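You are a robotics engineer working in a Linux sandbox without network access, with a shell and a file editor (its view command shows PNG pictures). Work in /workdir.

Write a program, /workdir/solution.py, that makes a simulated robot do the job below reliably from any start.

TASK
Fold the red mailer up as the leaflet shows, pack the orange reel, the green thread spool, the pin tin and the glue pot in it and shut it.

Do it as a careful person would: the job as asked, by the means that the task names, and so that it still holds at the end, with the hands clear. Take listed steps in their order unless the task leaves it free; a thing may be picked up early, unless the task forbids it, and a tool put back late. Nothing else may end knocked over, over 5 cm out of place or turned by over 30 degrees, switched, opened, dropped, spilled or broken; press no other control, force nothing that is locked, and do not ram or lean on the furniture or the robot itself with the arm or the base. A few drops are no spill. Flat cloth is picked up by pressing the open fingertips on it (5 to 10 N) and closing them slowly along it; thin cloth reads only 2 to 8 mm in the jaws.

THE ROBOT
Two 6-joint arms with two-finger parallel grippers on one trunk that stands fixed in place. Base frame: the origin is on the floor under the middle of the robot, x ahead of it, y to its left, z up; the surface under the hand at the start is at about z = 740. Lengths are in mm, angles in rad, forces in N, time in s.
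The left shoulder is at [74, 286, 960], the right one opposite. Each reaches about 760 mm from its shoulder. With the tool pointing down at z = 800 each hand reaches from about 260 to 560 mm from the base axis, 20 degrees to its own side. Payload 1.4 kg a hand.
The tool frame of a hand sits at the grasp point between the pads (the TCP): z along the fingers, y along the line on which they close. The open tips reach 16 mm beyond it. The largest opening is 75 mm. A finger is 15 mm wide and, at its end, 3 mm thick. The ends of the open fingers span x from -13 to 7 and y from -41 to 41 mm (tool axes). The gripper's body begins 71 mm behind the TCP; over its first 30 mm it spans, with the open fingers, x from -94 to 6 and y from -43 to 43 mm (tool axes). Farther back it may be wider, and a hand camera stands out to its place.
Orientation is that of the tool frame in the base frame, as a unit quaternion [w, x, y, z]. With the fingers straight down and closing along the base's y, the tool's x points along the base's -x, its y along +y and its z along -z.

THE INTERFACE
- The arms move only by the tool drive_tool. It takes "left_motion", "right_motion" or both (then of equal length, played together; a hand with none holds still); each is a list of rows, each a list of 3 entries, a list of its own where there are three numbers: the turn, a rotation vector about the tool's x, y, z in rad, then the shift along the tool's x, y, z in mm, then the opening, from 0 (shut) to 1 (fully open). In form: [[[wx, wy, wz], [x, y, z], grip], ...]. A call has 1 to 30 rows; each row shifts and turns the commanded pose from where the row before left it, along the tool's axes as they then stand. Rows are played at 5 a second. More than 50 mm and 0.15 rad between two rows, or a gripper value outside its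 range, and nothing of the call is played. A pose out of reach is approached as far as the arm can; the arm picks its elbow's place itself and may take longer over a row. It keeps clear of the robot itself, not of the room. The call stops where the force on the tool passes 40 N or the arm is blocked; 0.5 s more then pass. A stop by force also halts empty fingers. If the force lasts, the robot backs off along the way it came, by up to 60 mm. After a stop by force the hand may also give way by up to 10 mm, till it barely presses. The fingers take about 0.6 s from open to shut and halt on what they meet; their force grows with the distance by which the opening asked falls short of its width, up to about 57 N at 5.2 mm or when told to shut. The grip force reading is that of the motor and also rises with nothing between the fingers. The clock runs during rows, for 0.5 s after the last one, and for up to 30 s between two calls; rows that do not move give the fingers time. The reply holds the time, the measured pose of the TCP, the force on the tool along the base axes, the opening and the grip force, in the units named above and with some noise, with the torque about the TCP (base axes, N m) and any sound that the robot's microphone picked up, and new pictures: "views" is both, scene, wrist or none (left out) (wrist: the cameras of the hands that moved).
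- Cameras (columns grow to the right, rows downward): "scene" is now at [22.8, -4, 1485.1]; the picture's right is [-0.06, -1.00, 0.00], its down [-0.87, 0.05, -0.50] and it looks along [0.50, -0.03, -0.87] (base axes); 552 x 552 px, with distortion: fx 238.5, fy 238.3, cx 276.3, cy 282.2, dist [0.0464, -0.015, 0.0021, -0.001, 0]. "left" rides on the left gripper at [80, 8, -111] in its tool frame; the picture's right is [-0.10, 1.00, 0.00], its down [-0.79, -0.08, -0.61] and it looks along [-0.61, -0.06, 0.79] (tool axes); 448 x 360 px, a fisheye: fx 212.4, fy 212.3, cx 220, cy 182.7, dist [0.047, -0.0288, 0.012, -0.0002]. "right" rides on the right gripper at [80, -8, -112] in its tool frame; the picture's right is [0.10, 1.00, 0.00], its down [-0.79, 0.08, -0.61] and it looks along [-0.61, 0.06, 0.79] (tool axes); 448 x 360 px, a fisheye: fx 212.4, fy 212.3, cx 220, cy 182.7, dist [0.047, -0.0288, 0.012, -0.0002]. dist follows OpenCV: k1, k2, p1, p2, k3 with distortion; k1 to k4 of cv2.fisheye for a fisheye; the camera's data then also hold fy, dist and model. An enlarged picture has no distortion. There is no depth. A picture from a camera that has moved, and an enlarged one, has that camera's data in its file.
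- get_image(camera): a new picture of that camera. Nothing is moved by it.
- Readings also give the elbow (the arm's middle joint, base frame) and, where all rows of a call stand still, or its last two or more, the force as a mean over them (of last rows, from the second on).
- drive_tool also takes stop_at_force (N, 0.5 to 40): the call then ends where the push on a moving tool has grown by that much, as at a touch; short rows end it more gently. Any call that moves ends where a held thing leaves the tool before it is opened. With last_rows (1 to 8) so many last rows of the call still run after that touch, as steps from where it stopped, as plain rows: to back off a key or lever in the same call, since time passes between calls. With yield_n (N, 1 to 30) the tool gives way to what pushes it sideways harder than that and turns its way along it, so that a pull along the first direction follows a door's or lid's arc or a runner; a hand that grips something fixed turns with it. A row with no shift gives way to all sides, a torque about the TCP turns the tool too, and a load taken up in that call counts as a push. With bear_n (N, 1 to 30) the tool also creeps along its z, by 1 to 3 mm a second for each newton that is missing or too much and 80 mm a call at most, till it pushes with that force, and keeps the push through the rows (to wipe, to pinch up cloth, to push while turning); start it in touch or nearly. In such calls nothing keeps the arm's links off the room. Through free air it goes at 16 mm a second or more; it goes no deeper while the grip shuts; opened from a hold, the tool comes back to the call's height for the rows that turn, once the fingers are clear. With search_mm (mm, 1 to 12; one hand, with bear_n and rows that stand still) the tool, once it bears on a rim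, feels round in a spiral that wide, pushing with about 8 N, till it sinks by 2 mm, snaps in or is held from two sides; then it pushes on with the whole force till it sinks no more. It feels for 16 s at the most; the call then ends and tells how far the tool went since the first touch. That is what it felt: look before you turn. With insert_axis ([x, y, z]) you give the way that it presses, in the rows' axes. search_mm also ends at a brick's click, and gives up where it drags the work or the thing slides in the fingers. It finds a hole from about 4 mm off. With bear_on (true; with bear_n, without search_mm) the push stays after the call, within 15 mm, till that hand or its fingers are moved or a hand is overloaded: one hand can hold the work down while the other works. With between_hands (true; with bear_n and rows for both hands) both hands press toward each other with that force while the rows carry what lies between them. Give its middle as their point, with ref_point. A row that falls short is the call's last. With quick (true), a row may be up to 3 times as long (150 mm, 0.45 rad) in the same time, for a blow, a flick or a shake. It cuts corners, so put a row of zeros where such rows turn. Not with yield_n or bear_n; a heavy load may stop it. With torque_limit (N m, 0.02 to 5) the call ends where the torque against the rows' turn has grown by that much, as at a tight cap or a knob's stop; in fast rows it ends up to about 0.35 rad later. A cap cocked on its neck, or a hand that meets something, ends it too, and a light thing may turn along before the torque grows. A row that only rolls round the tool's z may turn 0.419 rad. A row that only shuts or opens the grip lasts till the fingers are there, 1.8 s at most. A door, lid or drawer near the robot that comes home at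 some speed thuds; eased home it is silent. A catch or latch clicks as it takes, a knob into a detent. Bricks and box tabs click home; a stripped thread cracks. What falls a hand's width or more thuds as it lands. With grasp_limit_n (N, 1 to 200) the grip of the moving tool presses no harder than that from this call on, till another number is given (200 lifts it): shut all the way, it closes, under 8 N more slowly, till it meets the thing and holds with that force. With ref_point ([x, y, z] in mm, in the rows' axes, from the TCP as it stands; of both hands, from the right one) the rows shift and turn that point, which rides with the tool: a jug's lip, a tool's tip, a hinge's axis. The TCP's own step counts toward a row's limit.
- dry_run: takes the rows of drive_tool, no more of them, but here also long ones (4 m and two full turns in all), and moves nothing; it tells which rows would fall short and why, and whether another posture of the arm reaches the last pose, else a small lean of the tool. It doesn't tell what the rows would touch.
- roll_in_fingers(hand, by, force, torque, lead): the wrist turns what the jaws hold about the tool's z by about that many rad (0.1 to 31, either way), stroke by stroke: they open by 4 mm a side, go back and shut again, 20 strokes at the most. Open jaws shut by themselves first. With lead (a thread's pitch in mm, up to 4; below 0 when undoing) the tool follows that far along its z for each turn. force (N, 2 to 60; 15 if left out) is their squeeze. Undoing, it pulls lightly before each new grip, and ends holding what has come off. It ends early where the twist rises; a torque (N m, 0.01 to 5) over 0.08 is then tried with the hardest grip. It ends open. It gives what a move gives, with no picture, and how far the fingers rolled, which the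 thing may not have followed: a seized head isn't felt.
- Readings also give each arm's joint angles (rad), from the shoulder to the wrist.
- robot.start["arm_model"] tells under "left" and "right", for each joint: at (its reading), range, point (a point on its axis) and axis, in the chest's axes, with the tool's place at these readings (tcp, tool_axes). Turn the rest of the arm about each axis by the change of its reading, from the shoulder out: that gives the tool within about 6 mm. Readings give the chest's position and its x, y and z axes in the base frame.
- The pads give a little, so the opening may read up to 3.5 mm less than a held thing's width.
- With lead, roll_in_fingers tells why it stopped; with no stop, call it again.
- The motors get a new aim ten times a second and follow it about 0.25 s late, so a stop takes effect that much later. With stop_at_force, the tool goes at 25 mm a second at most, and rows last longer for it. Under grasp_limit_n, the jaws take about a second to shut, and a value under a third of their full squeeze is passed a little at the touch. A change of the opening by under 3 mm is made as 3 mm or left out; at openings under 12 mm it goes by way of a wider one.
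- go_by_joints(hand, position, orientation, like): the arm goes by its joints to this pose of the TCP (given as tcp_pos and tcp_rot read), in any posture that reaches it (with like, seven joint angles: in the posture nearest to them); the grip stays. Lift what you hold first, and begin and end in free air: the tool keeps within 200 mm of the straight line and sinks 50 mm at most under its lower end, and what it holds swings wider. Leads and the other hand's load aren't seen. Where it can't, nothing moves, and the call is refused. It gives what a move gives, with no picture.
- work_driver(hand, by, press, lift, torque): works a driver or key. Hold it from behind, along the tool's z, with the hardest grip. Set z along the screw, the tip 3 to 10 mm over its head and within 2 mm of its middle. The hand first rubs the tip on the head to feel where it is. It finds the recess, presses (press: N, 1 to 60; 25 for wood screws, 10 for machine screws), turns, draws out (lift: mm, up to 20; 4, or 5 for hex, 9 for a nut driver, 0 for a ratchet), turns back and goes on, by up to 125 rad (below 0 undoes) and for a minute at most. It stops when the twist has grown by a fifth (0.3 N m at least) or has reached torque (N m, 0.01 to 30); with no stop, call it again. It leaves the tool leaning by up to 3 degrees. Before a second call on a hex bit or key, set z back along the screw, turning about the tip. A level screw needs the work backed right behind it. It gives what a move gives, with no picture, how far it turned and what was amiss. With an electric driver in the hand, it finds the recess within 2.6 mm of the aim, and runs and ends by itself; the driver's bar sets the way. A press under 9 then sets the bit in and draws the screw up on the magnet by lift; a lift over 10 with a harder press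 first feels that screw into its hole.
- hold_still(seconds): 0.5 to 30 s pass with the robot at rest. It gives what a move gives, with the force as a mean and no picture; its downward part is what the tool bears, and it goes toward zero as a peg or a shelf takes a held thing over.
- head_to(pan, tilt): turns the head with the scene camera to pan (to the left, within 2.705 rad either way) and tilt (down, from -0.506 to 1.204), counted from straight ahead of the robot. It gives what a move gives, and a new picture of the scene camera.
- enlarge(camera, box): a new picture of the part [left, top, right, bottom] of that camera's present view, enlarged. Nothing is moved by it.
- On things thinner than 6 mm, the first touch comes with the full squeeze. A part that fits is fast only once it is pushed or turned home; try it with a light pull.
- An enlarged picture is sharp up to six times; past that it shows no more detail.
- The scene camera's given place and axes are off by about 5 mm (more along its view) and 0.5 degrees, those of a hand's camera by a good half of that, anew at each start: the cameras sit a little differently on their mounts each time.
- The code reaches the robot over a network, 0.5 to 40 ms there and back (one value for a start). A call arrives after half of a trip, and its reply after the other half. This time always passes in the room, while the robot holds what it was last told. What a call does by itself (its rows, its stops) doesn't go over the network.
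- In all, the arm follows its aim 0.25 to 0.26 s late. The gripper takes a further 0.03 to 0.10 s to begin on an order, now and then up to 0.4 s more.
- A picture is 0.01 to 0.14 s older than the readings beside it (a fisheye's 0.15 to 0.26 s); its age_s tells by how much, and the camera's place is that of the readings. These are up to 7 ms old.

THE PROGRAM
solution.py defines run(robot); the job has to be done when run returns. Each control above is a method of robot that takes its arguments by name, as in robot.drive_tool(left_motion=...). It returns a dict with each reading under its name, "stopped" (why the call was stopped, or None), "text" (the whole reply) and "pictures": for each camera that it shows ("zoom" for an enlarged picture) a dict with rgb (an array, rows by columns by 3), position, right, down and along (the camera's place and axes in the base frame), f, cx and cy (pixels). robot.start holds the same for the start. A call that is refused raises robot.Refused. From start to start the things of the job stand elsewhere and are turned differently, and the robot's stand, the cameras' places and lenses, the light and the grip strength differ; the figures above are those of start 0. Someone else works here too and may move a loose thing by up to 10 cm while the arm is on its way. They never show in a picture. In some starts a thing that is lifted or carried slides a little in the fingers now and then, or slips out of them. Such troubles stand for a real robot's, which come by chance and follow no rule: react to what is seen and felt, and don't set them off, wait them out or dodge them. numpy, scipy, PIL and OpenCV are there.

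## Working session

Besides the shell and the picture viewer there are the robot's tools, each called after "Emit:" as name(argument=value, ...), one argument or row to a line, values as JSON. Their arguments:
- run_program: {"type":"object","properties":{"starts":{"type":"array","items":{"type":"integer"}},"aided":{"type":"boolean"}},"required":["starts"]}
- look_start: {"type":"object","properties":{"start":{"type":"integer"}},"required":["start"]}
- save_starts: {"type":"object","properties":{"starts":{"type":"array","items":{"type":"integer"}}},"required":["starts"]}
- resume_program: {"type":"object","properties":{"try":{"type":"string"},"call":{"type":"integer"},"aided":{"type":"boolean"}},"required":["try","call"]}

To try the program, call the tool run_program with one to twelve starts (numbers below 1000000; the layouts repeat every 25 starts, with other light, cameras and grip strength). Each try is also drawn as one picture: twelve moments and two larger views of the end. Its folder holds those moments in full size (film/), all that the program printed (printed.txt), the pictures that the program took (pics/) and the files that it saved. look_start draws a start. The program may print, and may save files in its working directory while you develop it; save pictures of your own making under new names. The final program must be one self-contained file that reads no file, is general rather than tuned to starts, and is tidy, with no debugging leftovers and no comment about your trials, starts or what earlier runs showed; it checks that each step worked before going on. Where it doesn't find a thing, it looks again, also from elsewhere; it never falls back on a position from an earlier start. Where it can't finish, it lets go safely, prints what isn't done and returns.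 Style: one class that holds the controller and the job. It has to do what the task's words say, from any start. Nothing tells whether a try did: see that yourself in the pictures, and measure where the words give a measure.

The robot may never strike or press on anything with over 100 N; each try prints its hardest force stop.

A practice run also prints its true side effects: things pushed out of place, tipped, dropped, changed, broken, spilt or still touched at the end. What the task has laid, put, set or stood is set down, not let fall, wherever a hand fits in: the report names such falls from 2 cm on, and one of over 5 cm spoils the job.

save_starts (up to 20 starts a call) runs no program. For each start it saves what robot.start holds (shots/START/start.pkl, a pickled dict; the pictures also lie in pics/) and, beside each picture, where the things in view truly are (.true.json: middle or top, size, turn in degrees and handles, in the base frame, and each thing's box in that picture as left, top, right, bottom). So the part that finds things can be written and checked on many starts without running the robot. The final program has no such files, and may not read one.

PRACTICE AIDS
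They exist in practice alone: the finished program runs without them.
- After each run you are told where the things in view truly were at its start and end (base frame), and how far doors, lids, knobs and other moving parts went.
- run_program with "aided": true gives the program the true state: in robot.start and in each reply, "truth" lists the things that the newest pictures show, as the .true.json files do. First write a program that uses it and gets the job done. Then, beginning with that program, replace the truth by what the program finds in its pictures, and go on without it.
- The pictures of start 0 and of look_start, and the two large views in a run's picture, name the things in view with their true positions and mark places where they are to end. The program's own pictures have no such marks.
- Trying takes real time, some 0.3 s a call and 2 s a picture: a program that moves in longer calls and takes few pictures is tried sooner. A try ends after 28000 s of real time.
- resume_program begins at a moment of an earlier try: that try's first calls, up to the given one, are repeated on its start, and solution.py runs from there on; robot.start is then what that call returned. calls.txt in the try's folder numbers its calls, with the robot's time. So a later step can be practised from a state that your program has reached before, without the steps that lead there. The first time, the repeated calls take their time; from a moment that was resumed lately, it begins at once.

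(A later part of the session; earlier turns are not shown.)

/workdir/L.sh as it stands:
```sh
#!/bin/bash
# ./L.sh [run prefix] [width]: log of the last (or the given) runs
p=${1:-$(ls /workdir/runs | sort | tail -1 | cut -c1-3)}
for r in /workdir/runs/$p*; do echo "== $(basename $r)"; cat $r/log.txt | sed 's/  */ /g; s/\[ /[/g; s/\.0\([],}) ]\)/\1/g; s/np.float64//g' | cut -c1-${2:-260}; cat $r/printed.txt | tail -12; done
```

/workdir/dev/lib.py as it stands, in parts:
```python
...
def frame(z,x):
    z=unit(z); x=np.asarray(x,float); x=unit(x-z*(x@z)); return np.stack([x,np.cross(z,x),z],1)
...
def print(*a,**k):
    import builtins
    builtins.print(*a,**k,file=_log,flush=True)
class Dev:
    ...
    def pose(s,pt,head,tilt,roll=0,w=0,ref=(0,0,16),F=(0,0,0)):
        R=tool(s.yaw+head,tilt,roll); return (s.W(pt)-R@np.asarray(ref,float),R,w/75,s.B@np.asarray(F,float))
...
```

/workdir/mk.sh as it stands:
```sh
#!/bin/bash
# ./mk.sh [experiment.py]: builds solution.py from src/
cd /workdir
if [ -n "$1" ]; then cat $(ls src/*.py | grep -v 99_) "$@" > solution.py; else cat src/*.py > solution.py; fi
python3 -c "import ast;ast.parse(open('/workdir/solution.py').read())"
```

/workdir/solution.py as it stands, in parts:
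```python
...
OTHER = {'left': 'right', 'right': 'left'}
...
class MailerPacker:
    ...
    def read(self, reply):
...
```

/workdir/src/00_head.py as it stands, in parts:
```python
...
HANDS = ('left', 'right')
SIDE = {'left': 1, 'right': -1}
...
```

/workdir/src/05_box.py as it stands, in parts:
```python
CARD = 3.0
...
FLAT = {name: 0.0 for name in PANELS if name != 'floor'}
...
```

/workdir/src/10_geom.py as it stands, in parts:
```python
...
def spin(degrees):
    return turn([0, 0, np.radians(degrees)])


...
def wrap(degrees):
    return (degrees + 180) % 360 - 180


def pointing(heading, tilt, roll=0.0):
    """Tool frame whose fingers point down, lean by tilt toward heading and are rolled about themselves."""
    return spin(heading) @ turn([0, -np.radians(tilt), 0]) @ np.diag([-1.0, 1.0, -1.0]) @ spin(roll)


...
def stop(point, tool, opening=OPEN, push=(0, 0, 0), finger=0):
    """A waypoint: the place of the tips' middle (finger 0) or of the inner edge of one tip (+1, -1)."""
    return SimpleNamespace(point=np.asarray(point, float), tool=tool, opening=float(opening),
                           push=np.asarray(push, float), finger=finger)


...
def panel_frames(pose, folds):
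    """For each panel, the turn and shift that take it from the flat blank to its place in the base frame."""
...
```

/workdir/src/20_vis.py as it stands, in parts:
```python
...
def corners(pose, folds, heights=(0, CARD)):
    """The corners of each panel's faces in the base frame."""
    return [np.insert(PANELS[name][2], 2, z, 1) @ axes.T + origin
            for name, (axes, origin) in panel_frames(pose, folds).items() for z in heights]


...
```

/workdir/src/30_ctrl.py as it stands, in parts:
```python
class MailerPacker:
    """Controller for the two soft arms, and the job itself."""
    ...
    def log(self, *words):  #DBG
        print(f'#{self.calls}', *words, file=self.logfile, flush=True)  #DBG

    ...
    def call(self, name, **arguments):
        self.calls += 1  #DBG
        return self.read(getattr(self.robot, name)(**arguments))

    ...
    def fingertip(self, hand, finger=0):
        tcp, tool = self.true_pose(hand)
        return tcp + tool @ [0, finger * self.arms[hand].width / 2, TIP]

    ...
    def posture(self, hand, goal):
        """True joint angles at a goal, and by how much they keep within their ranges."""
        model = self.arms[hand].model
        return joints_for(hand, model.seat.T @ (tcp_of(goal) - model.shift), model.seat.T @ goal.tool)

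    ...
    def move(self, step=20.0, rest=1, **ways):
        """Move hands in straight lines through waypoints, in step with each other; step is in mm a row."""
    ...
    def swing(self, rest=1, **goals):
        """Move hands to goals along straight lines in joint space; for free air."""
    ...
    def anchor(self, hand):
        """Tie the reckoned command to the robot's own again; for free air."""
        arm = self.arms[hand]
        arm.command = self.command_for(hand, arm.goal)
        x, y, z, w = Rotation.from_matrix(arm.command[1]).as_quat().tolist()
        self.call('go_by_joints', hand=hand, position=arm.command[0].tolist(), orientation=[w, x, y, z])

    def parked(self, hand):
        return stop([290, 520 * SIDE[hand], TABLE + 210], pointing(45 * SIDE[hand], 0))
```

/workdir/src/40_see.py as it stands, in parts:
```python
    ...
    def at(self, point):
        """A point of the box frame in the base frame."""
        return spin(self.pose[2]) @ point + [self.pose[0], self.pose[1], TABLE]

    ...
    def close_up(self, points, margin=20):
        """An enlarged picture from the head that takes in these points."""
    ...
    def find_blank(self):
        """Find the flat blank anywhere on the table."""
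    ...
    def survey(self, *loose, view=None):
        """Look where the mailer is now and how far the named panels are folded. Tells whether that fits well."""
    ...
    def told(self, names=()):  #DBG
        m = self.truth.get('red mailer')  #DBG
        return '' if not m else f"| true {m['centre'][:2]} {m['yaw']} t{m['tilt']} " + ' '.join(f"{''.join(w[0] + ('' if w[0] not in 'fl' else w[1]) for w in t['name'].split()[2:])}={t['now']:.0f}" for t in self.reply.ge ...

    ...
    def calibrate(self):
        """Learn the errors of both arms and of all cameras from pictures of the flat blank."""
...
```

```bash
cd /workdir; cat > src/50_blank.py <<'E'

    # ---------------------------------------------------------------- placing the hands

    def boxed(self, point, heading, tilt, roll, opening=0.0, push=(0, 0, 0), finger=0):
        """A waypoint given in the box frame."""
        return stop(self.at(point), pointing(self.pose[2] + heading, tilt, roll), opening,
                    spin(self.pose[2]) @ push, finger)

    def reaching(self, hand, point, least_tilt, **options):
        """A waypoint with the hand leaning away from its shoulder, no more than its reach calls for."""
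        heading = np.degrees(np.arctan2(point[1] - 300 * SIDE[hand], point[0] - 60))
        for tilt in range(least_tilt, 54, 2):
            goal = stop(point, pointing(heading, tilt), **options)
            if self.posture(hand, goal)[1] > 0.1:
                break
        return goal

    @staticmethod
    def altered(goal, shift=(0, 0, 0), **changes):
        return stop(**{**vars(goal), 'point': goal.point + shift, 'push': (0, 0, 0), **changes})

    def land(self, over=110, **goals):
        """Bring hands down on their goals from above, gently, and let them push as the goals ask."""
        self.swing(rest=0, **{hand: self.altered(goal, (0, 0, over)) for hand, goal in goals.items()})
        self.move(15, rest=0, **{hand: self.altered(goal, (0, 0, 12)) for hand, goal in goals.items()})
        self.move(4, **{hand: [self.altered(goal), goal] for hand, goal in goals.items()})

    def rise(self, *hands, by=110):
        """Ease off and lift hands straight up."""
        self.move(10, rest=0, **{hand: self.altered(self.arms[hand].goal, (0, 0, 6)) for hand in hands})
        self.move(22, rest=0, **{hand: self.altered(self.arms[hand].goal, (0, 0, by)) for hand in hands})

    def stand_back(self, *hands):
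        self.swing(**{hand: self.parked(hand) for hand in hands or HANDS})

    def where(self, hand, tag=''):  #DBG
        a = self.arms[hand]; B = spin(self.pose[2]).T; p = self.fingertip(hand, a.goal.finger)  #DBG
        self.log(tag, hand[0], B @ (p - self.at([0, 0, 0])), 'e', B @ (p - a.goal.point), 'F', B @ a.force, 'w', a.width)  #DBG

    def peek(self, tag=''):  #DBG
        self.close_up(np.vstack(corners(self.pose, self.folds)), 10); self.log(tag, self.told())  #DBG

    # ---------------------------------------------------------------- sliding the flat blank

    def slide_blank(self, target):
        """Slide and turn the flat blank to a pose, in strokes, under a fingertip of each hand."""
        spots = np.array([(x, y, CARD) for x in range(-195, 196, 15) for y in range(-90, 256, 15)
                          if (abs(x) < 75 or 100 < abs(x) < 125 and y < 100 or abs(x) > 100 and abs(y) < 35)])
        for _ in range(9):
            wanted = np.r_[target[:2] - self.pose[:2], wrap(target[2] - self.pose[2])]
            if np.abs(wanted / [14, 20, 5]).max() < 1:
                return True
            stroke = wanted / np.ceil(np.abs(wanted / [150, 150, 65]).max())
            shares = np.linspace(0, 1, 7)
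            tracks = np.array([spots @ axes.T + origin for axes, origin in
                               (panel_frames(self.pose + share * stroke, FLAT)['floor'] for share in shares)])
            costs = [np.abs(tracks[..., :2] - [410, 110 * SIDE[hand]]).max(0) @ [1, 1]
                     + 1000 * (tracks[..., 0].min(0) < self.table_edge + 20) for hand in HANDS]
            apart = (tracks[:, :, None, 1] - tracks[:, None, :, 1]).min(0)
            chosen = np.unravel_index(np.argmin(costs[0][:, None] + costs[1] + 1000 * (apart < 170)), apart.shape)
            ways = {}
            for hand, spot in zip(HANDS, chosen):
                track = tracks[:, spot]
                drags = np.gradient(track, axis=0)
                drags *= 5 / (np.linalg.norm(drags, axis=1, keepdims=True) + 0.3)
                ways[hand] = [self.reaching(hand, point, 20, opening=0, push=drag + [0, 0, -8])
                              for point, drag in zip(track, drags)]
            self.land(**{hand: self.altered(way[0], push=(0, 0, -8)) for hand, way in ways.items()})
            self.move(8, **ways)
            self.pose = self.pose + stroke
            for h in HANDS: self.where(h)  #DBG
            self.log('expect', self.pose)  #DBG
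            self.rise(*HANDS)
            self.stand_back()
            if not (self.survey() or self.find_blank()):
                return False
        return False
E
cat > ex/d1.py <<'E'

def run(robot):
    j=MailerPacker(robot); j.table_edge=300
    j.call('head_to',pan=0,tilt=1.0)
    j.stand_back()
    for h in HANDS: j.anchor(h)
    j.log(j.find_blank()); j.log(j.calibrate())
    j.log(j.slide_blank(np.array([400,30,180.])))
    j.log(json.dumps(dict(fig=j.figures.tolist(),head=j.head_error.tolist())))
E
./mk.sh ex/d1.py
```

```text
(no output)
```

Emit:
run_program(
  starts=[24],
  aided=true,
)

```text
start 24: the program ran to its end; ended at 234 s after 117 calls; force stops 0; side effects: none; picture: runs/016_start24/film.png
truly, at the start (base frame, mm): red mailer middle [441.0, -41.0, 741.0], turned -75.0 degrees; orange reel middle [335.0, 239.0, 748.0], turned -17.0 degrees; red mailer inside top [445.0, -40.0, 743.0], turned -75.0 degrees; green thread spool middle [521.0, 208.0, 753.0], turned -32.0 degrees; pin tin middle [342.0, -353.0, 748.0], turned -68.0 degrees; glue pot middle [505.0, -315.0, 753.0], turned -179.0 degrees; red mailer left inner wall middle [391.0, 140.0, 741.0], turned to 0.0 degrees (shut 90.0, open 0.0); leaflet middle [750.0, 379.0, 873.0], turned -99.0 degrees; red mailer right front ear middle [390.0, -174.0, 741.0], turned to -0.0 degrees (shut 90.0, open 0.0); red mailer left wall top middle [400.0, 109.0, 741.0], turned to 0.0 degrees (shut 90.0, open 0.0); red mailer right inner wall middle [491.0, -223.0, 741.0], turned to 0.0 degrees (shut 90.0, open 0.0)
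truly, at the end (base frame, mm): red mailer middle [390.0, 28.0, 742.0], turned -175.0 degrees; orange reel middle [335.0, 239.0, 748.0], turned -17.0 degrees; red mailer inside top [391.0, 24.0, 743.0], turned -175.0 degrees; green thread spool middle [521.0, 208.0, 753.0], turned -32.0 degrees; pin tin middle [342.0, -353.0, 748.0], turned -68.0 degrees; glue pot middle [505.0, -315.0, 753.0], turned -179.0 degrees; red mailer tuck flap middle [412.0, -222.0, 742.0], turned to 0.3 degrees (shut 90.0, open 0.0); red mailer right lid wing middle [302.0, -151.0, 742.0], turned to 0.2 degrees (shut 90.0, open 0.0); red mailer lid middle [405.0, -141.0, 742.0], turned to 0.0 degrees (shut 90.0, open 0.0)
truly, parts that move: red mailer left inner wall turns from 90 (shut) to 0 (open) degrees: 0 at the start, 0 to 0 on the way, -0 at the end; red mailer right front ear turns from 90 (shut) to 0 (open) degrees: -0 at the start, -0 to 0.1 on the way, 0.1 at the end; red mailer left wall top turns from 90 (shut) to 0 (open) degrees: 0 at the start, 0 to 0.3 on the way, 0.3 at the end; red mailer right inner wall turns from 90 (shut) to 0 (open) degrees: 0 at the start, 0 to 0 on the way, 0 at the end; red mailer right wall top turns from 90 (shut) to 0 (open) degrees: 0 at the start, 0 to 0.1 on the way, 0.1 at the end; red mailer left outer wall turns from 90 (shut) to 0 (open) degrees: -0 at the start, -0 to 0.2 on the way, 0 at the end; red mailer left front ear turns from 90 (shut) to 0 (open) degrees: -0 at the start, -0 to 0.1 on the way, 0.1 at the end; red mailer left back ear turns from 90 (shut) to 0 (open) degrees: 0 at the start, 0 to 0.5 on the way, 0.5 at the end
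```

```bash
cd /workdir; ./L.sh "" 160
```

```text
== 016_start24
#6 survey [439.1 -39.4 -74.9] {} 153 0.57 | true [441, -41] -75 t0 
#6 head [-6.1 5. 9.6] [-0.3 -0.1 -0.1] 267 1.0
#6 True
#11 sight left [-1.1 5.2 -0.4] [-0. -0.1 -0.1] 152 0.94
#22 sight left [-5.7 3.2 6.2] [1. 0.1 0.8] 39 0.93
#41 sight right [-3.2 1.8 3.2] [0.8 0.9 -0.2] 61 1.0
#45 survey [439. -39.4 -74.9] {} 268 1 | true [441, -41] -75 t0 
#45 arm [0.1 -0.4 0.1 -2.3 1.1 -4.3] [-0.1 3.3 0.3] [0. -0.3 -0. ] [1.7 2.2 -3.7]
#45 arm [-0.1 -0.4 -0.6 -1.8 -0.2 -3.6] [-0.3 -2.8 0.3] [-0.2 0.1 -0. ] [1.6 3.2 2.8]
#45 calibrated [441.8 -41.9 -74.6] error 0.53
#45 head [-3.9 2.1 9.2] [-0.4 -0.1 0.2] 269 1.0
#45 True
#49 l [-121.2 -40. 4.9] e [-1.2 5. 1.9] F [4.8 -8.8 8.4] w 0.0
#49 r [102. -4.9 4.7] e [-3. -4.9 1.7] F [-3.8 5.9 5.7] w 0.0
#49 expect [420.9 -5.9 -127.3]
#53 survey [427.1 -16.4 -120. ] {} 269 1 | true [426, -16] -120 t0 
#57 l [-71.2 -88.9 4.9] e [-11.2 1.1 1.9] F [8.3 -2.5 7.6] w 0.0
#57 r [58.5 115.1 4.4] e [-1.5 -4.9 1.4] F [-7.5 0.5 6.5] w 0.0
#57 expect [400. 30. -180.]
#61 survey [388.5 23.6 -167.5] {} 245 1 | true [388, 24] -167 t0 
#65 l [-21. -72.9 4.7] e [9. 2.1 1.7] F [11.7 -2.4 10.5] w 0.0
#65 r [-1.6 131.5 4.2] e [-1.6 -3.5 1.2] F [-8.8 0.6 6.6] w 0.0
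#65 expect [400. 30. -180.]
#69 survey [392. 28. -173.4] {} 239 0.98 | true [391, 29] -173 t0 
#73 l [-0.3 -71.6 4.6] e [14.7 3.4 1.6] F [12.4 -1.1 12.4] w 0.0
#73 r [2. 129.6 3.5] e [2. -5.4 0.5] F [-6.8 -0.7 9.2] w 0.0
#73 expect [400. 30. -180.]
#77 survey [391.6 27.9 -173.7] {} 241 0.99 | true [391, 28] -174 t0 
#81 l [1. -73. 4.4] e [16. 2. 1.4] F [12. -1.7 10.7] w 0.0
#81 r [1. 131.6 4.1] e [1. -3.4 1.1] F [-7.6 0.7 9. ] w 0.0
#81 expect [400. 30. -180.]
#85 survey [391.1 27.9 -174. ] {} 240 0.99 | true [390, 28] -174 t0 
#89 l [1.8 -70.9 4.8] e [16.8 4.1 1.8] F [12.8 -2.1 11.7] w 0.0
#89 r [2.3 131.8 3.9] e [2.3 -3.2 0.9] F [-7.1 0.8 9.7] w 0.0
#89 expect [400. 30. -180.]
#93 survey [391. 28.5 -174.4] {} 240 0.99 | true [390, 29] -174 t0 
#97 l [1.6 -70.3 4.5] e [16.6 4.7 1.5] F [12.7 -1.3 11.9] w 0.0
#97 r [-7.7 129.3 2.9] e [7.3 -5.7 -0.1] F [-5.8 -1.6 9.2] w 0.0
#97 expect [400. 30. -180.]
#101 survey [391.3 28.3 -174.7] {} 238 0.99 | true [390, 29] -175 t0 
#105 l [2.4 -69.4 4.5] e [17.4 5.6 1.5] F [12.8 -1.1 10.7] w 0.0
#105 r [-10.5 126.7 3.8] e [4.5 -8.3 0.8] F [-5.7 -0.8 9.9] w 0.0
#105 expect [400. 30. -180.]
#109 survey [391. 28. -174.9] {} 238 0.99 | true [390, 29] -175 t0 
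#113 l [0.3 -70.6 4.7] e [15.3 4.4 1.7] F [12.9 -1.8 12.3] w 0.0
#113 r [-10.1 128.9 3.8] e [4.9 -6.1 0.8] F [-6. -0.1 10.6] w 0.0
#113 expect [400. 30. -180.]
#117 survey [391.2 27.8 -175.1] {} 239 1 | true [390, 28] -175 t0 
#117 False
#117 {"fig": [0.0011919856116618171, -0.0062898279634341124, 0.0008982030610931369, -0.0409353632793108, 0.019779523986093415, -0.07549329669567933, -0.08428666
```

```bash
cd /workdir; python3 - <<'E'
s=open('src/50_blank.py').read()
s=s.replace('''            self.move(8, **ways)
            self.pose''','''            self.move(8, **ways)
            for _ in range(2):
                lags = {hand: (way[-1].point - self.fingertip(hand)) * [1, 1, 0] for hand, way in ways.items()}
                if max(map(np.linalg.norm, lags.values())) > 6:
                    self.move(4, **{hand: self.altered(self.arms[hand].goal, 0.8 * lag, push=ways[hand][-1].push)
                                    for hand, lag in lags.items()})
            self.pose''')
s=s.replace("drags *= 5 / ","drags *= 5.5 / ").replace("[0, 0, -8]","[0, 0, -7]").replace("(0, 0, -8)","(0, 0, -7)")
s=s.replace("            for h in HANDS: self.where(h)  #DBG\n            self.log('expect', self.pose)  #DBG\n","")
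s=s.replace('''    def peek(''','''    def checkpoint(self, name):  #DBG
        state = {k: v for k, v in vars(self).items() if k not in ('robot', 'logfile', 'view', 'reply', 'trace')}  #DBG
        state['head'] = SimpleNamespace(**{**vars(self.head), 'rgb': np.zeros((len(self.head.rgb), 1, 1), 'u1')})  #DBG
        pickle.dump(state, open(f'ck_{name}.pkl', 'wb')); self.log('== checkpoint', name)  #DBG

    def restore(self):  #DBG
        import base64, zlib  #DBG
        vars(self).update(pickle.loads(zlib.decompress(base64.b64decode(STATE)))); self.read(self.robot.start)  #DBG

    def peek(''')
open('src/50_blank.py','w').write(s)
E
cat > mk.sh <<'E'
#!/bin/bash
# ./mk.sh [experiment.py [checkpoint.pkl]]: builds solution.py from src/
cd /workdir
if [ -n "$1" ]; then cat $(ls src/*.py | grep -v 99_) "$1" > solution.py; else cat src/*.py > solution.py; fi
if [ -n "$2" ]; then python3 -c "
import base64,zlib,pickle,sys
b=open('$2','rb').read(); open('solution.py','a').write('\nSTATE=%r\n'%base64.b64encode(zlib.compress(b))); print('resume at call',pickle.loads(b)['calls'])"; fi
python3 -c "import ast;ast.parse(open('/workdir/solution.py').read())"
E
cat > src/60_fold.py <<'E'

    # ---------------------------------------------------------------- folding

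    def beside(self, hand, out, up, tilt, opening=0.0, finger=0, inward=0.0, lift=0.0, ahead=0.0, roll=90, veer=0):
        """A waypoint in line with the box's edges: out toward the hand's own side, and ahead, of the box's middle.

        The hand leans inward, turned forward by veer. With roll 90 its fingers are one behind the other,
        the outer one being finger 1; with roll 0 they are side by side.
        """
        side, axes = SIDE[hand], spin((self.pose[2] + 45) % 90 - 45)
        return stop(self.at([0, 0, 0]) + axes @ [ahead, side * out, up],
                    axes @ pointing(side * (veer - 90), tilt, -side * roll), opening,
                    axes @ [0, -side * inward, lift], side * finger)

    def on_arc(self, hand, hinge, angle, radius, tilt, squeeze=0.0, drive=0.0, **options):
        """A waypoint on an arc round a hinge (out, up), pushing toward the hinge (squeeze) and along the arc (drive)."""
        cos, sin = np.cos(np.radians(angle)), np.sin(np.radians(angle))
        return self.beside(hand, hinge[0] + radius * cos, hinge[1] + radius * sin, tilt,
                           inward=squeeze * cos + drive * sin, lift=drive * cos - squeeze * sin, **options)

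    def pry(self, hand, hinge, length, holder, ahead=0.0):
        """Lift a flat panel by the friction of a finger on its edge, while the other hand holds the card down."""
        def goal(angle, radius, tilt, squeeze, drive):
            return self.on_arc(hand, (hinge, 0), angle, radius, tilt, squeeze, drive, opening=24, finger=1, ahead=ahead)

        self.land(**{hand: goal(0, length + 9, 15, 0, -1.5), OTHER[hand]: holder})
        self.where(hand, 'landed'); self.where(OTHER[hand], 'hold')  #DBG
        self.move(3, **{hand: [goal(0, length, 15, 5, -1.5), goal(0, length, 15, 9, -1)]})
        self.where(hand, 'pushed')  #DBG
        self.move(3, **{hand: [goal(3, length, 15, 9, 2), goal(20, length, 15, 7, 3.5), goal(40, length, 20, 4, 3),
                               goal(55, length - 4, 25, 2, 3)]})
        self.where(hand, 'pried'); self.peek()  #DBG
        return goal

    def fold_front(self, hand):
        holder = self.beside(OTHER[hand], 35, CARD, 45, lift=-18, ahead=-30)
        goal = self.pry(hand, 56.5, 58.5, holder, -30)
        self.move(5, **{hand: [goal(angle, 46, 25, 0, 3.5) for angle in (75, 100, 125, 145, 158)]})
        self.where(hand, 'over'); self.peek()  #DBG
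        self.move(10, rest=0, **{hand: [goal(130, 50, 25, 0, 1), goal(100, 52, 25, 0, 0), goal(70, 56, 25, 0, 0)]})
        self.rise(*HANDS)
        self.stand_back()
        self.folds['front'] = 90
        self.survey('front')

    def fold_back(self, hand):
        other = OTHER[hand]
        goal = self.pry(hand, 225.2, 52.8, self.beside(other, -170, CARD, 45, lift=-18))
        self.move(5, **{hand: goal(65, 44, 30, 0, 3)})
        self.where(hand, 'flap'); self.peek()  #DBG
        self.move(10, rest=0, **{hand: [goal(45, 52, 30, 0, 0), goal(25, 70, 30, 0, 0)]})
        self.rise(*HANDS)
        self.stand_back()
        self.folds['flap'] = 30
        self.survey('flap', 'front')
        self.checkpoint('flap')  #DBG

    def raise_back(self, hand):
        other = OTHER[hand]

        def goal(angle, radius, tilt, drive):
            return self.on_arc(hand, (56.5, 0), angle, radius, tilt, 0, drive)

        self.land(**{hand: goal(2, 235, 54, 0), other: self.beside(other, -5, CARD, 32, lift=-18)})
        for way in ([goal(2, 200, 54, 0), goal(10, 200, 54, 1), goal(20, 198, 54, 1.3)],
                    [goal(35, 185, 54, 1.3), goal(50, 165, 54, 1.3)],
                    [goal(70, 140, 52, 1.5), goal(85, 110, 50, 2)],
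                    [goal(98, 80, 48, 2.5), goal(108, 65, 45, 3)]):
            self.move(6, **{hand: way})
            self.where(hand, 'raise'); self.peek()  #DBG
        self.move(10, rest=0, **{other: self.altered(self.arms[other].goal, (0, 0, 5))})
        self.move(15, **{other: [self.beside(other, 40, 75, 32), self.beside(other, 160, 130, 32)]})
        for way in ([goal(125, 55, 40, 3.5), goal(140, 50, 35, 4)], [goal(157, 48, 30, 5)]):
            self.move(4, **{hand: way})
            self.where(hand, 'over'); self.peek()  #DBG
        self.move(8, rest=0, **{hand: [goal(130, 52, 40, 1), goal(100, 54, 48, 0), goal(70, 58, 48, 0),
                                       goal(50, 130, 45, 0)]})
        self.stand_back()
        self.folds['back'] = 90
        self.survey('back', 'lid', 'flap', 'front')
E
cat > ex/d1.py <<'E'

def run(robot):
    j=MailerPacker(robot); j.table_edge=300
    j.call('head_to',pan=0,tilt=1.0)
    j.stand_back()
    for h in HANDS: j.anchor(h)
    j.log(j.find_blank()); j.log(j.calibrate())
    j.log(j.slide_blank(np.array([400,30,180.]))); j.checkpoint('B')
    j.fold_front('left'); j.checkpoint('front')
    j.fold_back('right')
    j.raise_back('right'); j.checkpoint('back')
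E
./mk.sh ex/d1.py
```

```text
(no output)
```

Emit:
run_program(
  starts=[24],
  aided=true,
)

```text
start 24: the program ran to its end; ended at 240 s after 119 calls; force stops 0; side effects: none; picture: runs/017_start24/film.png
truly, at the start (base frame, mm): red mailer middle [441.0, -41.0, 741.0], turned -75.0 degrees; orange reel middle [335.0, 239.0, 748.0], turned -17.0 degrees; red mailer inside top [445.0, -40.0, 743.0], turned -75.0 degrees; green thread spool middle [521.0, 208.0, 753.0], turned -32.0 degrees; pin tin middle [342.0, -353.0, 748.0], turned -68.0 degrees; glue pot middle [505.0, -315.0, 753.0], turned -179.0 degrees; red mailer left inner wall middle [391.0, 140.0, 741.0], turned to 0.0 degrees (shut 90.0, open 0.0); leaflet middle [750.0, 379.0, 873.0], turned -99.0 degrees; red mailer right front ear middle [390.0, -174.0, 741.0], turned to -0.0 degrees (shut 90.0, open 0.0); red mailer left wall top middle [400.0, 109.0, 741.0], turned to 0.0 degrees (shut 90.0, open 0.0); red mailer right inner wall middle [491.0, -223.0, 741.0], turned to 0.0 degrees (shut 90.0, open 0.0)
truly, at the end (base frame, mm): red mailer middle [392.0, 26.0, 741.0], turned -176.0 degrees; orange reel middle [335.0, 239.0, 748.0], turned -17.0 degrees; red mailer inside top [392.0, 22.0, 743.0], turned -176.0 degrees; green thread spool middle [521.0, 208.0, 753.0], turned -32.0 degrees; pin tin middle [342.0, -353.0, 748.0], turned -68.0 degrees; glue pot middle [502.0, -288.0, 753.0], turned 179.0 degrees; red mailer tuck flap middle [409.0, -224.0, 742.0], turned to 0.1 degrees (shut 90.0, open 0.0); red mailer right lid wing middle [300.0, -151.0, 742.0], turned to 0.4 degrees (shut 90.0, open 0.0)
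truly, parts that move: red mailer left inner wall turns from 90 (shut) to 0 (open) degrees: 0 at the start, 0 to 0 on the way, -0 at the end; red mailer right front ear turns from 90 (shut) to 0 (open) degrees: -0 at the start, -0 to 0.2 on the way, 0.2 at the end; red mailer left wall top turns from 90 (shut) to 0 (open) degrees: 0 at the start, 0 to 0.4 on the way, 0.3 at the end; red mailer right inner wall turns from 90 (shut) to 0 (open) degrees: 0 at the start, 0 to 0.1 on the way, 0 at the end; red mailer right wall top turns from 90 (shut) to 0 (open) degrees: 0 at the start, 0 to 0.1 on the way, 0.1 at the end; red mailer left outer wall turns from 90 (shut) to 0 (open) degrees: -0 at the start, -0 to 0.1 on the way, 0 at the end; red mailer left front ear turns from 90 (shut) to 0 (open) degrees: -0 at the start, -0 to 0.1 on the way, 0.1 at the end; red mailer left back ear turns from 90 (shut) to 0 (open) degrees: 0 at the start, 0 to 0.4 on the way, 0.4 at the end
```

```bash
cd /workdir; ./L.sh "" 200 | tail -n +13
```

```text
#55 survey [421.8 -15. -120. ] {} 268 1 | true [422, -14] -120 t0 
#65 survey [386. 24.9 -168.4] {} 242 1 | true [386, 25] -168 t0 
#73 survey [391.5 26.4 -176.1] {} 239 1 | true [391, 27] -176 t0 
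#73 True
#73 == checkpoint B
#76 landed l [31.4 -124.7 1.7] e [1.4 -0.7 1.7] F [-1.8 -0.8 8.7] w 23.7
#76 hold r [33.8 34. 0.9] e [3.8 -1. -2.1] F [4.1 1.9 19.1] w 0.0
#77 pushed l [31.3 -113.2 2.4] e [1.3 1.8 2.4] F [4.6 -12.3 5.1] w 24.3
#78 pried l [26.8 -70.7 51. ] e [-3.2 17.1 6.4] F [-6.1 1.7 -1.6] w 23.7
#79 | true [392, 27] -176 t0 
#80 over l [32.3 -16.5 11.7] e [2.3 -2.7 -5.5] F [4.8 -4.2 2.1] w 23.7
#81 | true [392, 28] -176 t0 
#86 survey [392.6 26.9 -176.2] {'front': 2} 241 1 | true [392, 27] -176 t0 
#86 == checkpoint front
#89 landed r [1.1 285.3 0.8] e [1.1 -1.7 0.8] F [-1.7 1.4 7. ] w 24.3
#89 hold l [6.2 170. 0.4] e [6.2 0. -2.6] F [1.9 -2.3 19.4] w 0.0
#90 pushed r [1.2 278. 1.2] e [1.2 0. 1.2] F [-7.5 11.1 -2.1] w 25.3
#91 pried r [1.7 236.5 45.4] e [1.7 -16.7 5.4] F [-1.5 -0.5 -3.1] w 24.3
#92 | true [393, 26] -176 t0 
#93 flap r [-1.2 229.1 48.5] e [-1.2 -14.7 8.7] F [7.5 -2.3 1.5] w 24.3
#94 | true [393, 26] -176 t0 
#99 survey [392.2 26.8 -176.3] {'flap': 2, 'front': 2} 239 1 | true [392, 27] -176 t0 
#99 == checkpoint flap
#103 raise r [-0.1 239.4 74. ] e [-0.1 -3.1 6.2] F [-6.6 3. -3.7] w 0.0
#104 | true [392, 26] -176 t0 
#105 raise r [2.3 158.2 133.5] e [2.3 -4.4 7.1] F [-6.8 2.9 -1.3] w 0.0
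#106 | true [392, 26] -176 t0 
#107 raise r [2. 59.5 116.5] e [2. -6.6 6.9] F [-0.3 1.4 2.8] w 0.0
#108 | true [392, 26] -176 t0 
#109 raise r [1.5 27.9 65.1] e [1.5 -8.5 3.3] F [5.2 2.1 2.3] w 0.0
#110 | true [392, 26] -176 t0 
#113 over r [3.2 12.7 28.1] e [3.2 -5.5 -4. ] F [7.6 3.2 1.8] w 0.0
#114 | true [392, 26] -176 t0 
#115 over r [4. 12.7 9.8] e [4. 0.4 -8.9] F [5.5 3.2 1.6] w 0.0
#116 | true [392, 26] -176 t0 
#119 survey [391.9 26. -176.4] {'back': 2, 'lid': -2, 'flap': 0, 'front': 2} 238 1 | true [392, 26] -176 t0 
#119 == checkpoint back
```

```bash
cd /workdir && ls && wc -l src/* && cat mk.sh L.sh && ls ex runs | head -80
```

```text
L.sh
dev
ex
geo.py
mk.sh
mont.py
off.py
pics
runs
shots
solution.py
src
start0
   35 src/00_head.py
   36 src/05_box.py
  123 src/10_geom.py
  171 src/20_vis.py
  152 src/30_ctrl.py
  160 src/40_see.py
   89 src/50_blank.py
   80 src/60_fold.py
  846 total
#!/bin/bash
# ./mk.sh [experiment.py [checkpoint.pkl]]: builds solution.py from src/
cd /workdir
if [ -n "$1" ]; then cat $(ls src/*.py | grep -v 99_) "$1" > solution.py; else cat src/*.py > solution.py; fi
if [ -n "$2" ]; then python3 -c "
import base64,zlib,pickle,sys
b=open('$2','rb').read(); open('solution.py','a').write('\nSTATE=%r\n'%base64.b64encode(zlib.compress(b))); print('resume at call',pickle.loads(b)['calls'])"; fi
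python3 -c "import ast;ast.parse(open('/workdir/solution.py').read())"
#!/bin/bash
# ./L.sh [run prefix] [width]: log of the last (or the given) runs
p=${1:-$(ls /workdir/runs | sort | tail -1 | cut -c1-3)}
for r in /workdir/runs/$p*; do echo "== $(basename $r)"; cat $r/log.txt | sed 's/  */ /g; s/\[ /[/g; s/\.0\([],}) ]\)/\1/g; s/np.float64//g' | cut -c1-${2:-260}; cat $r/printed.txt | tail -12; done
ex:
c1.py
c2.py
d1.py

runs:
003_start24
004_start24
005_start17
005_start24
006_start24
006_start49
007_start24
008_start24
009_start24
010_start24
011_start24
012_start24
013_start24
014_start0
014_start13
014_start2
014_start20
015_start0
015_start20
016_start24
017_start24
```

```bash
cd /workdir && cat src/00_head.py src/05_box.py src/10_geom.py
```

```text
"""Fold the red mailer, pack the four things in it and shut it.

Lengths are in mm, forces in N and angles in degrees, but for joint angles (rad).
The box frame lies on the table under the middle of the mailer's floor: y points to the lid, z up.
"""
from types import SimpleNamespace

import cv2
import numpy as np
from scipy.optimize import least_squares
from scipy.spatial.transform import Rotation
import pickle, json  #DBG
np.set_printoptions(precision=1, suppress=True, linewidth=200)  #DBG

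TABLE = 740.0
HANDS = ('left', 'right')
SIDE = {'left': 1, 'right': -1}
OTHER = {'left': 'right', 'right': 'left'}
TIP = 16.0
OPEN = 75.0

# The arm: joint ranges, and how its soft joints differ from their commands and their readings.
JOINT_MIN = np.array([-2.583, -1.536, 0.035, -1.536, 0.035, -2.059])
JOINT_MAX = np.array([3.019, 2.059, 3.054, 1.536, 3.107, 2.059])
STIFFNESS = np.array([80.0, 80.0, 80.0, 10.0, 10.0, 10.0])
FRICTION = np.array([4.5, 5.0, 16.0, 21.0, 17.5, 13.5]) / 1000
LOAD_FRICTION = np.array([0.0, 2.3, 0.0, 0.0, 0.0, 0.0]) / 1000
DROOP = np.array([0.0, 3.0, 4.0, -1.0, 0.0, 0.0]) / 1000
BACKLASH = np.radians([0.16, 0.1, 0.05, 0.2, 0.2, 0.23])
FLEX = np.radians([0.0, 0.04, 0.07, 0.05, 0.0, 0.0])
# How far off each calibrated figure may be: joint zeros, the arm's seat (shift, turn), the camera's mount (shift, turn).
ARM_SPREAD = np.r_[np.radians([0.6, 0.8, 0.6, 3, 2.5, 2.5]), [3] * 3, [0.006] * 3, [4] * 3, [0.005] * 3]
NEUTRAL = np.array([0.0, 0.6, 1.5, 1.04, 1.57, 0.0])
APEX = np.array([5.0, 39.4, TIP])

CARD = 3.0


def mirrored(half):
    return half + [(-x, y) for x, y in half[::-1] if x]


def blank_panels():
    """The panels of the flat blank, each with its parent, the foot of its hinge and its outline."""
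    flap = [(76.5, 225.2), (76.5, 260), (74.1, 269), (67.5, 275.6), (58.5, 278)]
    panels = {'floor': (None, None, mirrored([(93.3, -56.5), (93.3, 56.5)])),
              'front': ('floor', (0, -56.5), mirrored([(0, -104), (7.8, -107), (11, -115), (90, -115), (90, -56.5)])),
              'back': ('floor', (0, 56.5), mirrored([(90, 56.5), (90, 115.8)])),
              'lid': ('back', (0, 115.8), mirrored([(82, 115.8), (82, 225.2)])),
              'flap': ('lid', (0, 225.2), mirrored(flap))}
    ear = [(90, 59), (140, 59), (142.5, 62.5), (142.5, 97), (118, 111.5), (90, 113)]
    wing = [(82, 116), (100, 124), (116, 140), (126, 156), (132, 167), (132, 201), (82, 219)]
    for side in (1, -1):
        for name, parent, hinge, outline in (
                ('front ear', 'front', 89.9, [(x, -y) for x, y in ear[::-1]]),
                ('back ear', 'back', 89.9, ear),
                ('wing', 'lid', 82, wing),
                ('outer', 'floor', 93.3, [(93.3, -57.7), (152.2, -57.7), (152.2, 57.7), (93.3, 57.7)]),
                ('top', ('outer', side), 152.2, [(152.2, -54), (159, -54), (159, 54), (152.2, 54)]),
                ('inner', ('top', side), 159, [(159, -53.7), (217, -51), (217, 51), (159, 53.7)])):
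            panels[name, side] = parent, (side * hinge, 0), [(side * x, y) for x, y in outline[::side]]
    return {name: (parent, hinge, np.array(outline, float)) for name, (parent, hinge, outline) in panels.items()}


PANELS = blank_panels()
FLAT = {name: 0.0 for name in PANELS if name != 'floor'}

# Places (x, y toward the hand's side, height) and leans (heading toward that side, tilt) to calibrate from.
VIEWPOINTS = [(360, 200, 150, 0, 0), (400, 240, 90, -90, 18), (330, 150, 100, -40, 30), (440, 130, 90, 0, 22),
              (300, 70, 110, -90, 5), (390, 110, 80, -90, 38), (290, 240, 90, 20, 12), (380, 60, 130, -50, 15)]


def turn(vector):
    """Rotation matrix of a rotation vector (rad)."""
    return cv2.Rodrigues(np.asarray(vector, float))[0]


def spin(degrees):
    return turn([0, 0, np.radians(degrees)])


def between(first, second):
    """Rotation vector that takes one frame to another, in the first one's axes."""
    return Rotation.from_matrix(first.T @ second).as_rotvec()


def wrap(degrees):
    return (degrees + 180) % 360 - 180


def pointing(heading, tilt, roll=0.0):
    """Tool frame whose fingers point down, lean by tilt toward heading and are rolled about themselves."""
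    return spin(heading) @ turn([0, -np.radians(tilt), 0]) @ np.diag([-1.0, 1.0, -1.0]) @ spin(roll)


def chain(hand, q):
    """TCP, tool frame, and a point and the axis of each joint."""
    side = SIDE[hand]
    frame = turn([0, 0, -side * q[0]])
    across = frame[:, 1]
    points = [np.array([60.0, 300.0 * side, 960.0])]
    points.append(points[0] + 20 * frame[:, 0])
    for pitch, link in ((q[1], [0, 0, 264]), (q[2] - np.pi / 2, [245, 0, 60]), (q[3], [74, 0, 0])):
        frame = frame @ turn([0, pitch, 0])
        points.append(points[-1] + frame @ link)
    points.append(points[-1])
    swing = side * frame[:, 2]
    frame = frame @ turn([0, 0, side * (q[4] - np.pi / 2)]) @ turn([-side * q[5], 0, 0])
    tool = np.column_stack([-frame[:, 2], frame[:, 1], frame[:, 0]])
    axes = np.array([[0, 0, -side], across, across, across, swing, -side * tool[:, 2]])
    return points[-1] + tool @ [44, 0, 166.3], tool, np.array(points), axes


def joints_for(hand, tcp, tool):
    """Joint angles for a tool pose, and by how much (rad) they keep within their ranges."""
    side = SIDE[hand]
    wrist = tcp - tool @ [44, 0, 166.3] - [60, 300 * side, 960]
    azimuth = np.arctan2(wrist[1], wrist[0])
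    local = turn([0, 0, -azimuth]) @ tool
    pitch = np.arctan2(-local[2, 2], local[0, 2])
    swing = np.arcsin(np.clip(local[1, 2], -1, 1))
    across = (turn([0, pitch, 0]) @ turn([0, 0, swing])).T @ local[:, 1]
    out = np.hypot(wrist[0], wrist[1]) - 20 - 74 * np.cos(pitch)
    up = wrist[2] + 74 * np.sin(pitch)
    upper, fore, span = 264.0, np.hypot(245, 60), np.hypot(out, up)
    cosine = (span ** 2 - upper ** 2 - fore ** 2) / (2 * upper * fore)
    bend = np.arccos(np.clip(cosine, -1, 1))
    shoulder = np.arctan2(out, up) - np.arctan2(fore * np.sin(bend), upper + fore * np.cos(bend))
    elbow = bend + np.arctan2(60, 245)
    q = np.array([-side * azimuth, shoulder, elbow, pitch - shoulder - elbow + np.pi / 2,
                  np.pi / 2 + side * swing, -side * np.arctan2(across[2], across[1])])
    margin = min((q - JOINT_MIN).min(), (JOINT_MAX - q).min(), 2 * (0.95 - cosine))
    return np.clip(q, JOINT_MIN + 0.01, JOINT_MAX - 0.01), margin


def torques(hand, q, push=np.zeros(3)):
    """Joint torques (N m) of the arm's own weight, and of a push of the fingertips."""
    tcp, tool, points, axes = chain(hand, q)
    masses = (((points[1] + points[2]) / 2, 1.4, 2), ((points[2] + points[3]) / 2, 1.0, 3),
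              (points[4], 0.85, 4), (tcp + tool @ [-44, 0, -90], 0.7, 6))
    weight = np.zeros(6)
    for centre, mass, carriers in masses:
        weight[:carriers] += (np.cross(centre - points, [0, 0, -9.81 * mass]) * axes).sum(1)[:carriers]
    return weight / 1000, (np.cross(tcp + TIP * tool[:, 2] - points, push) * axes).sum(1) / 1000


def arm_model(hand, figures):
    """How an arm truly differs from its readings. The readings are about right at the neutral posture."""
    seat, shoulder = turn(figures[9:12]), np.array([60.0, 300.0 * SIDE[hand], 960.0])
    neutral = seat @ (chain(hand, NEUTRAL + figures[:6] + FLEX * torques(hand, NEUTRAL)[0])[0] - shoulder)
    return SimpleNamespace(zero=figures[:6], seat=seat, mount_shift=figures[12:15], mount_turn=turn(figures[15:]),
                           shift=chain(hand, NEUTRAL)[0] + figures[6:9] - neutral - seat @ shoulder)


def true_pose(hand, model, q, way, weight):
    """TCP and tool frame for read joint angles, after the joints last moved the given way."""
    tcp, tool = chain(hand, q + model.zero + FLEX * weight - BACKLASH * way)[:2]
    return model.seat @ tcp + model.shift, model.seat @ tool


def on_hand(view, pose, model):
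    """A hand camera's view, with the camera where it truly sits in the tool frame."""
    tcp, tool = pose
    return placed(view, tool.T @ (view.place - tcp) + model.mount_shift, model.mount_turn @ tool.T @ view.axes)


def stop(point, tool, opening=OPEN, push=(0, 0, 0), finger=0):
    """A waypoint: the place of the tips' middle (finger 0) or of the inner edge of one tip (+1, -1)."""
    return SimpleNamespace(point=np.asarray(point, float), tool=tool, opening=float(opening),
                           push=np.asarray(push, float), finger=finger)


def tcp_of(goal):
    return goal.point - goal.tool @ [0, goal.finger * goal.opening / 2, TIP]


def blend(first, second, share):
    start = tcp_of(first) + first.tool @ [0, second.finger * first.opening / 2, TIP]
    return stop(start + share * (second.point - start), first.tool @ turn(share * between(first.tool, second.tool)),
                first.opening + share * (second.opening - first.opening),
                first.push + share * (second.push - first.push), second.finger)


def panel_frames(pose, folds):
    """For each panel, the turn and shift that take it from the flat blank to its place in the base frame."""
    frames = {'floor': (spin(pose[2]), np.array([pose[0], pose[1], TABLE]))}
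    for name, (parent, hinge, _) in PANELS.items():
        if parent:
            fold = turn(np.radians(folds[name]) * np.sign([hinge[1], -hinge[0], 0]))
            axes, origin = frames[parent]
            pivot = np.array([*hinge, CARD / 2])
            frames[name] = axes @ fold, origin + axes @ (pivot - fold @ pivot)
    return frames
```

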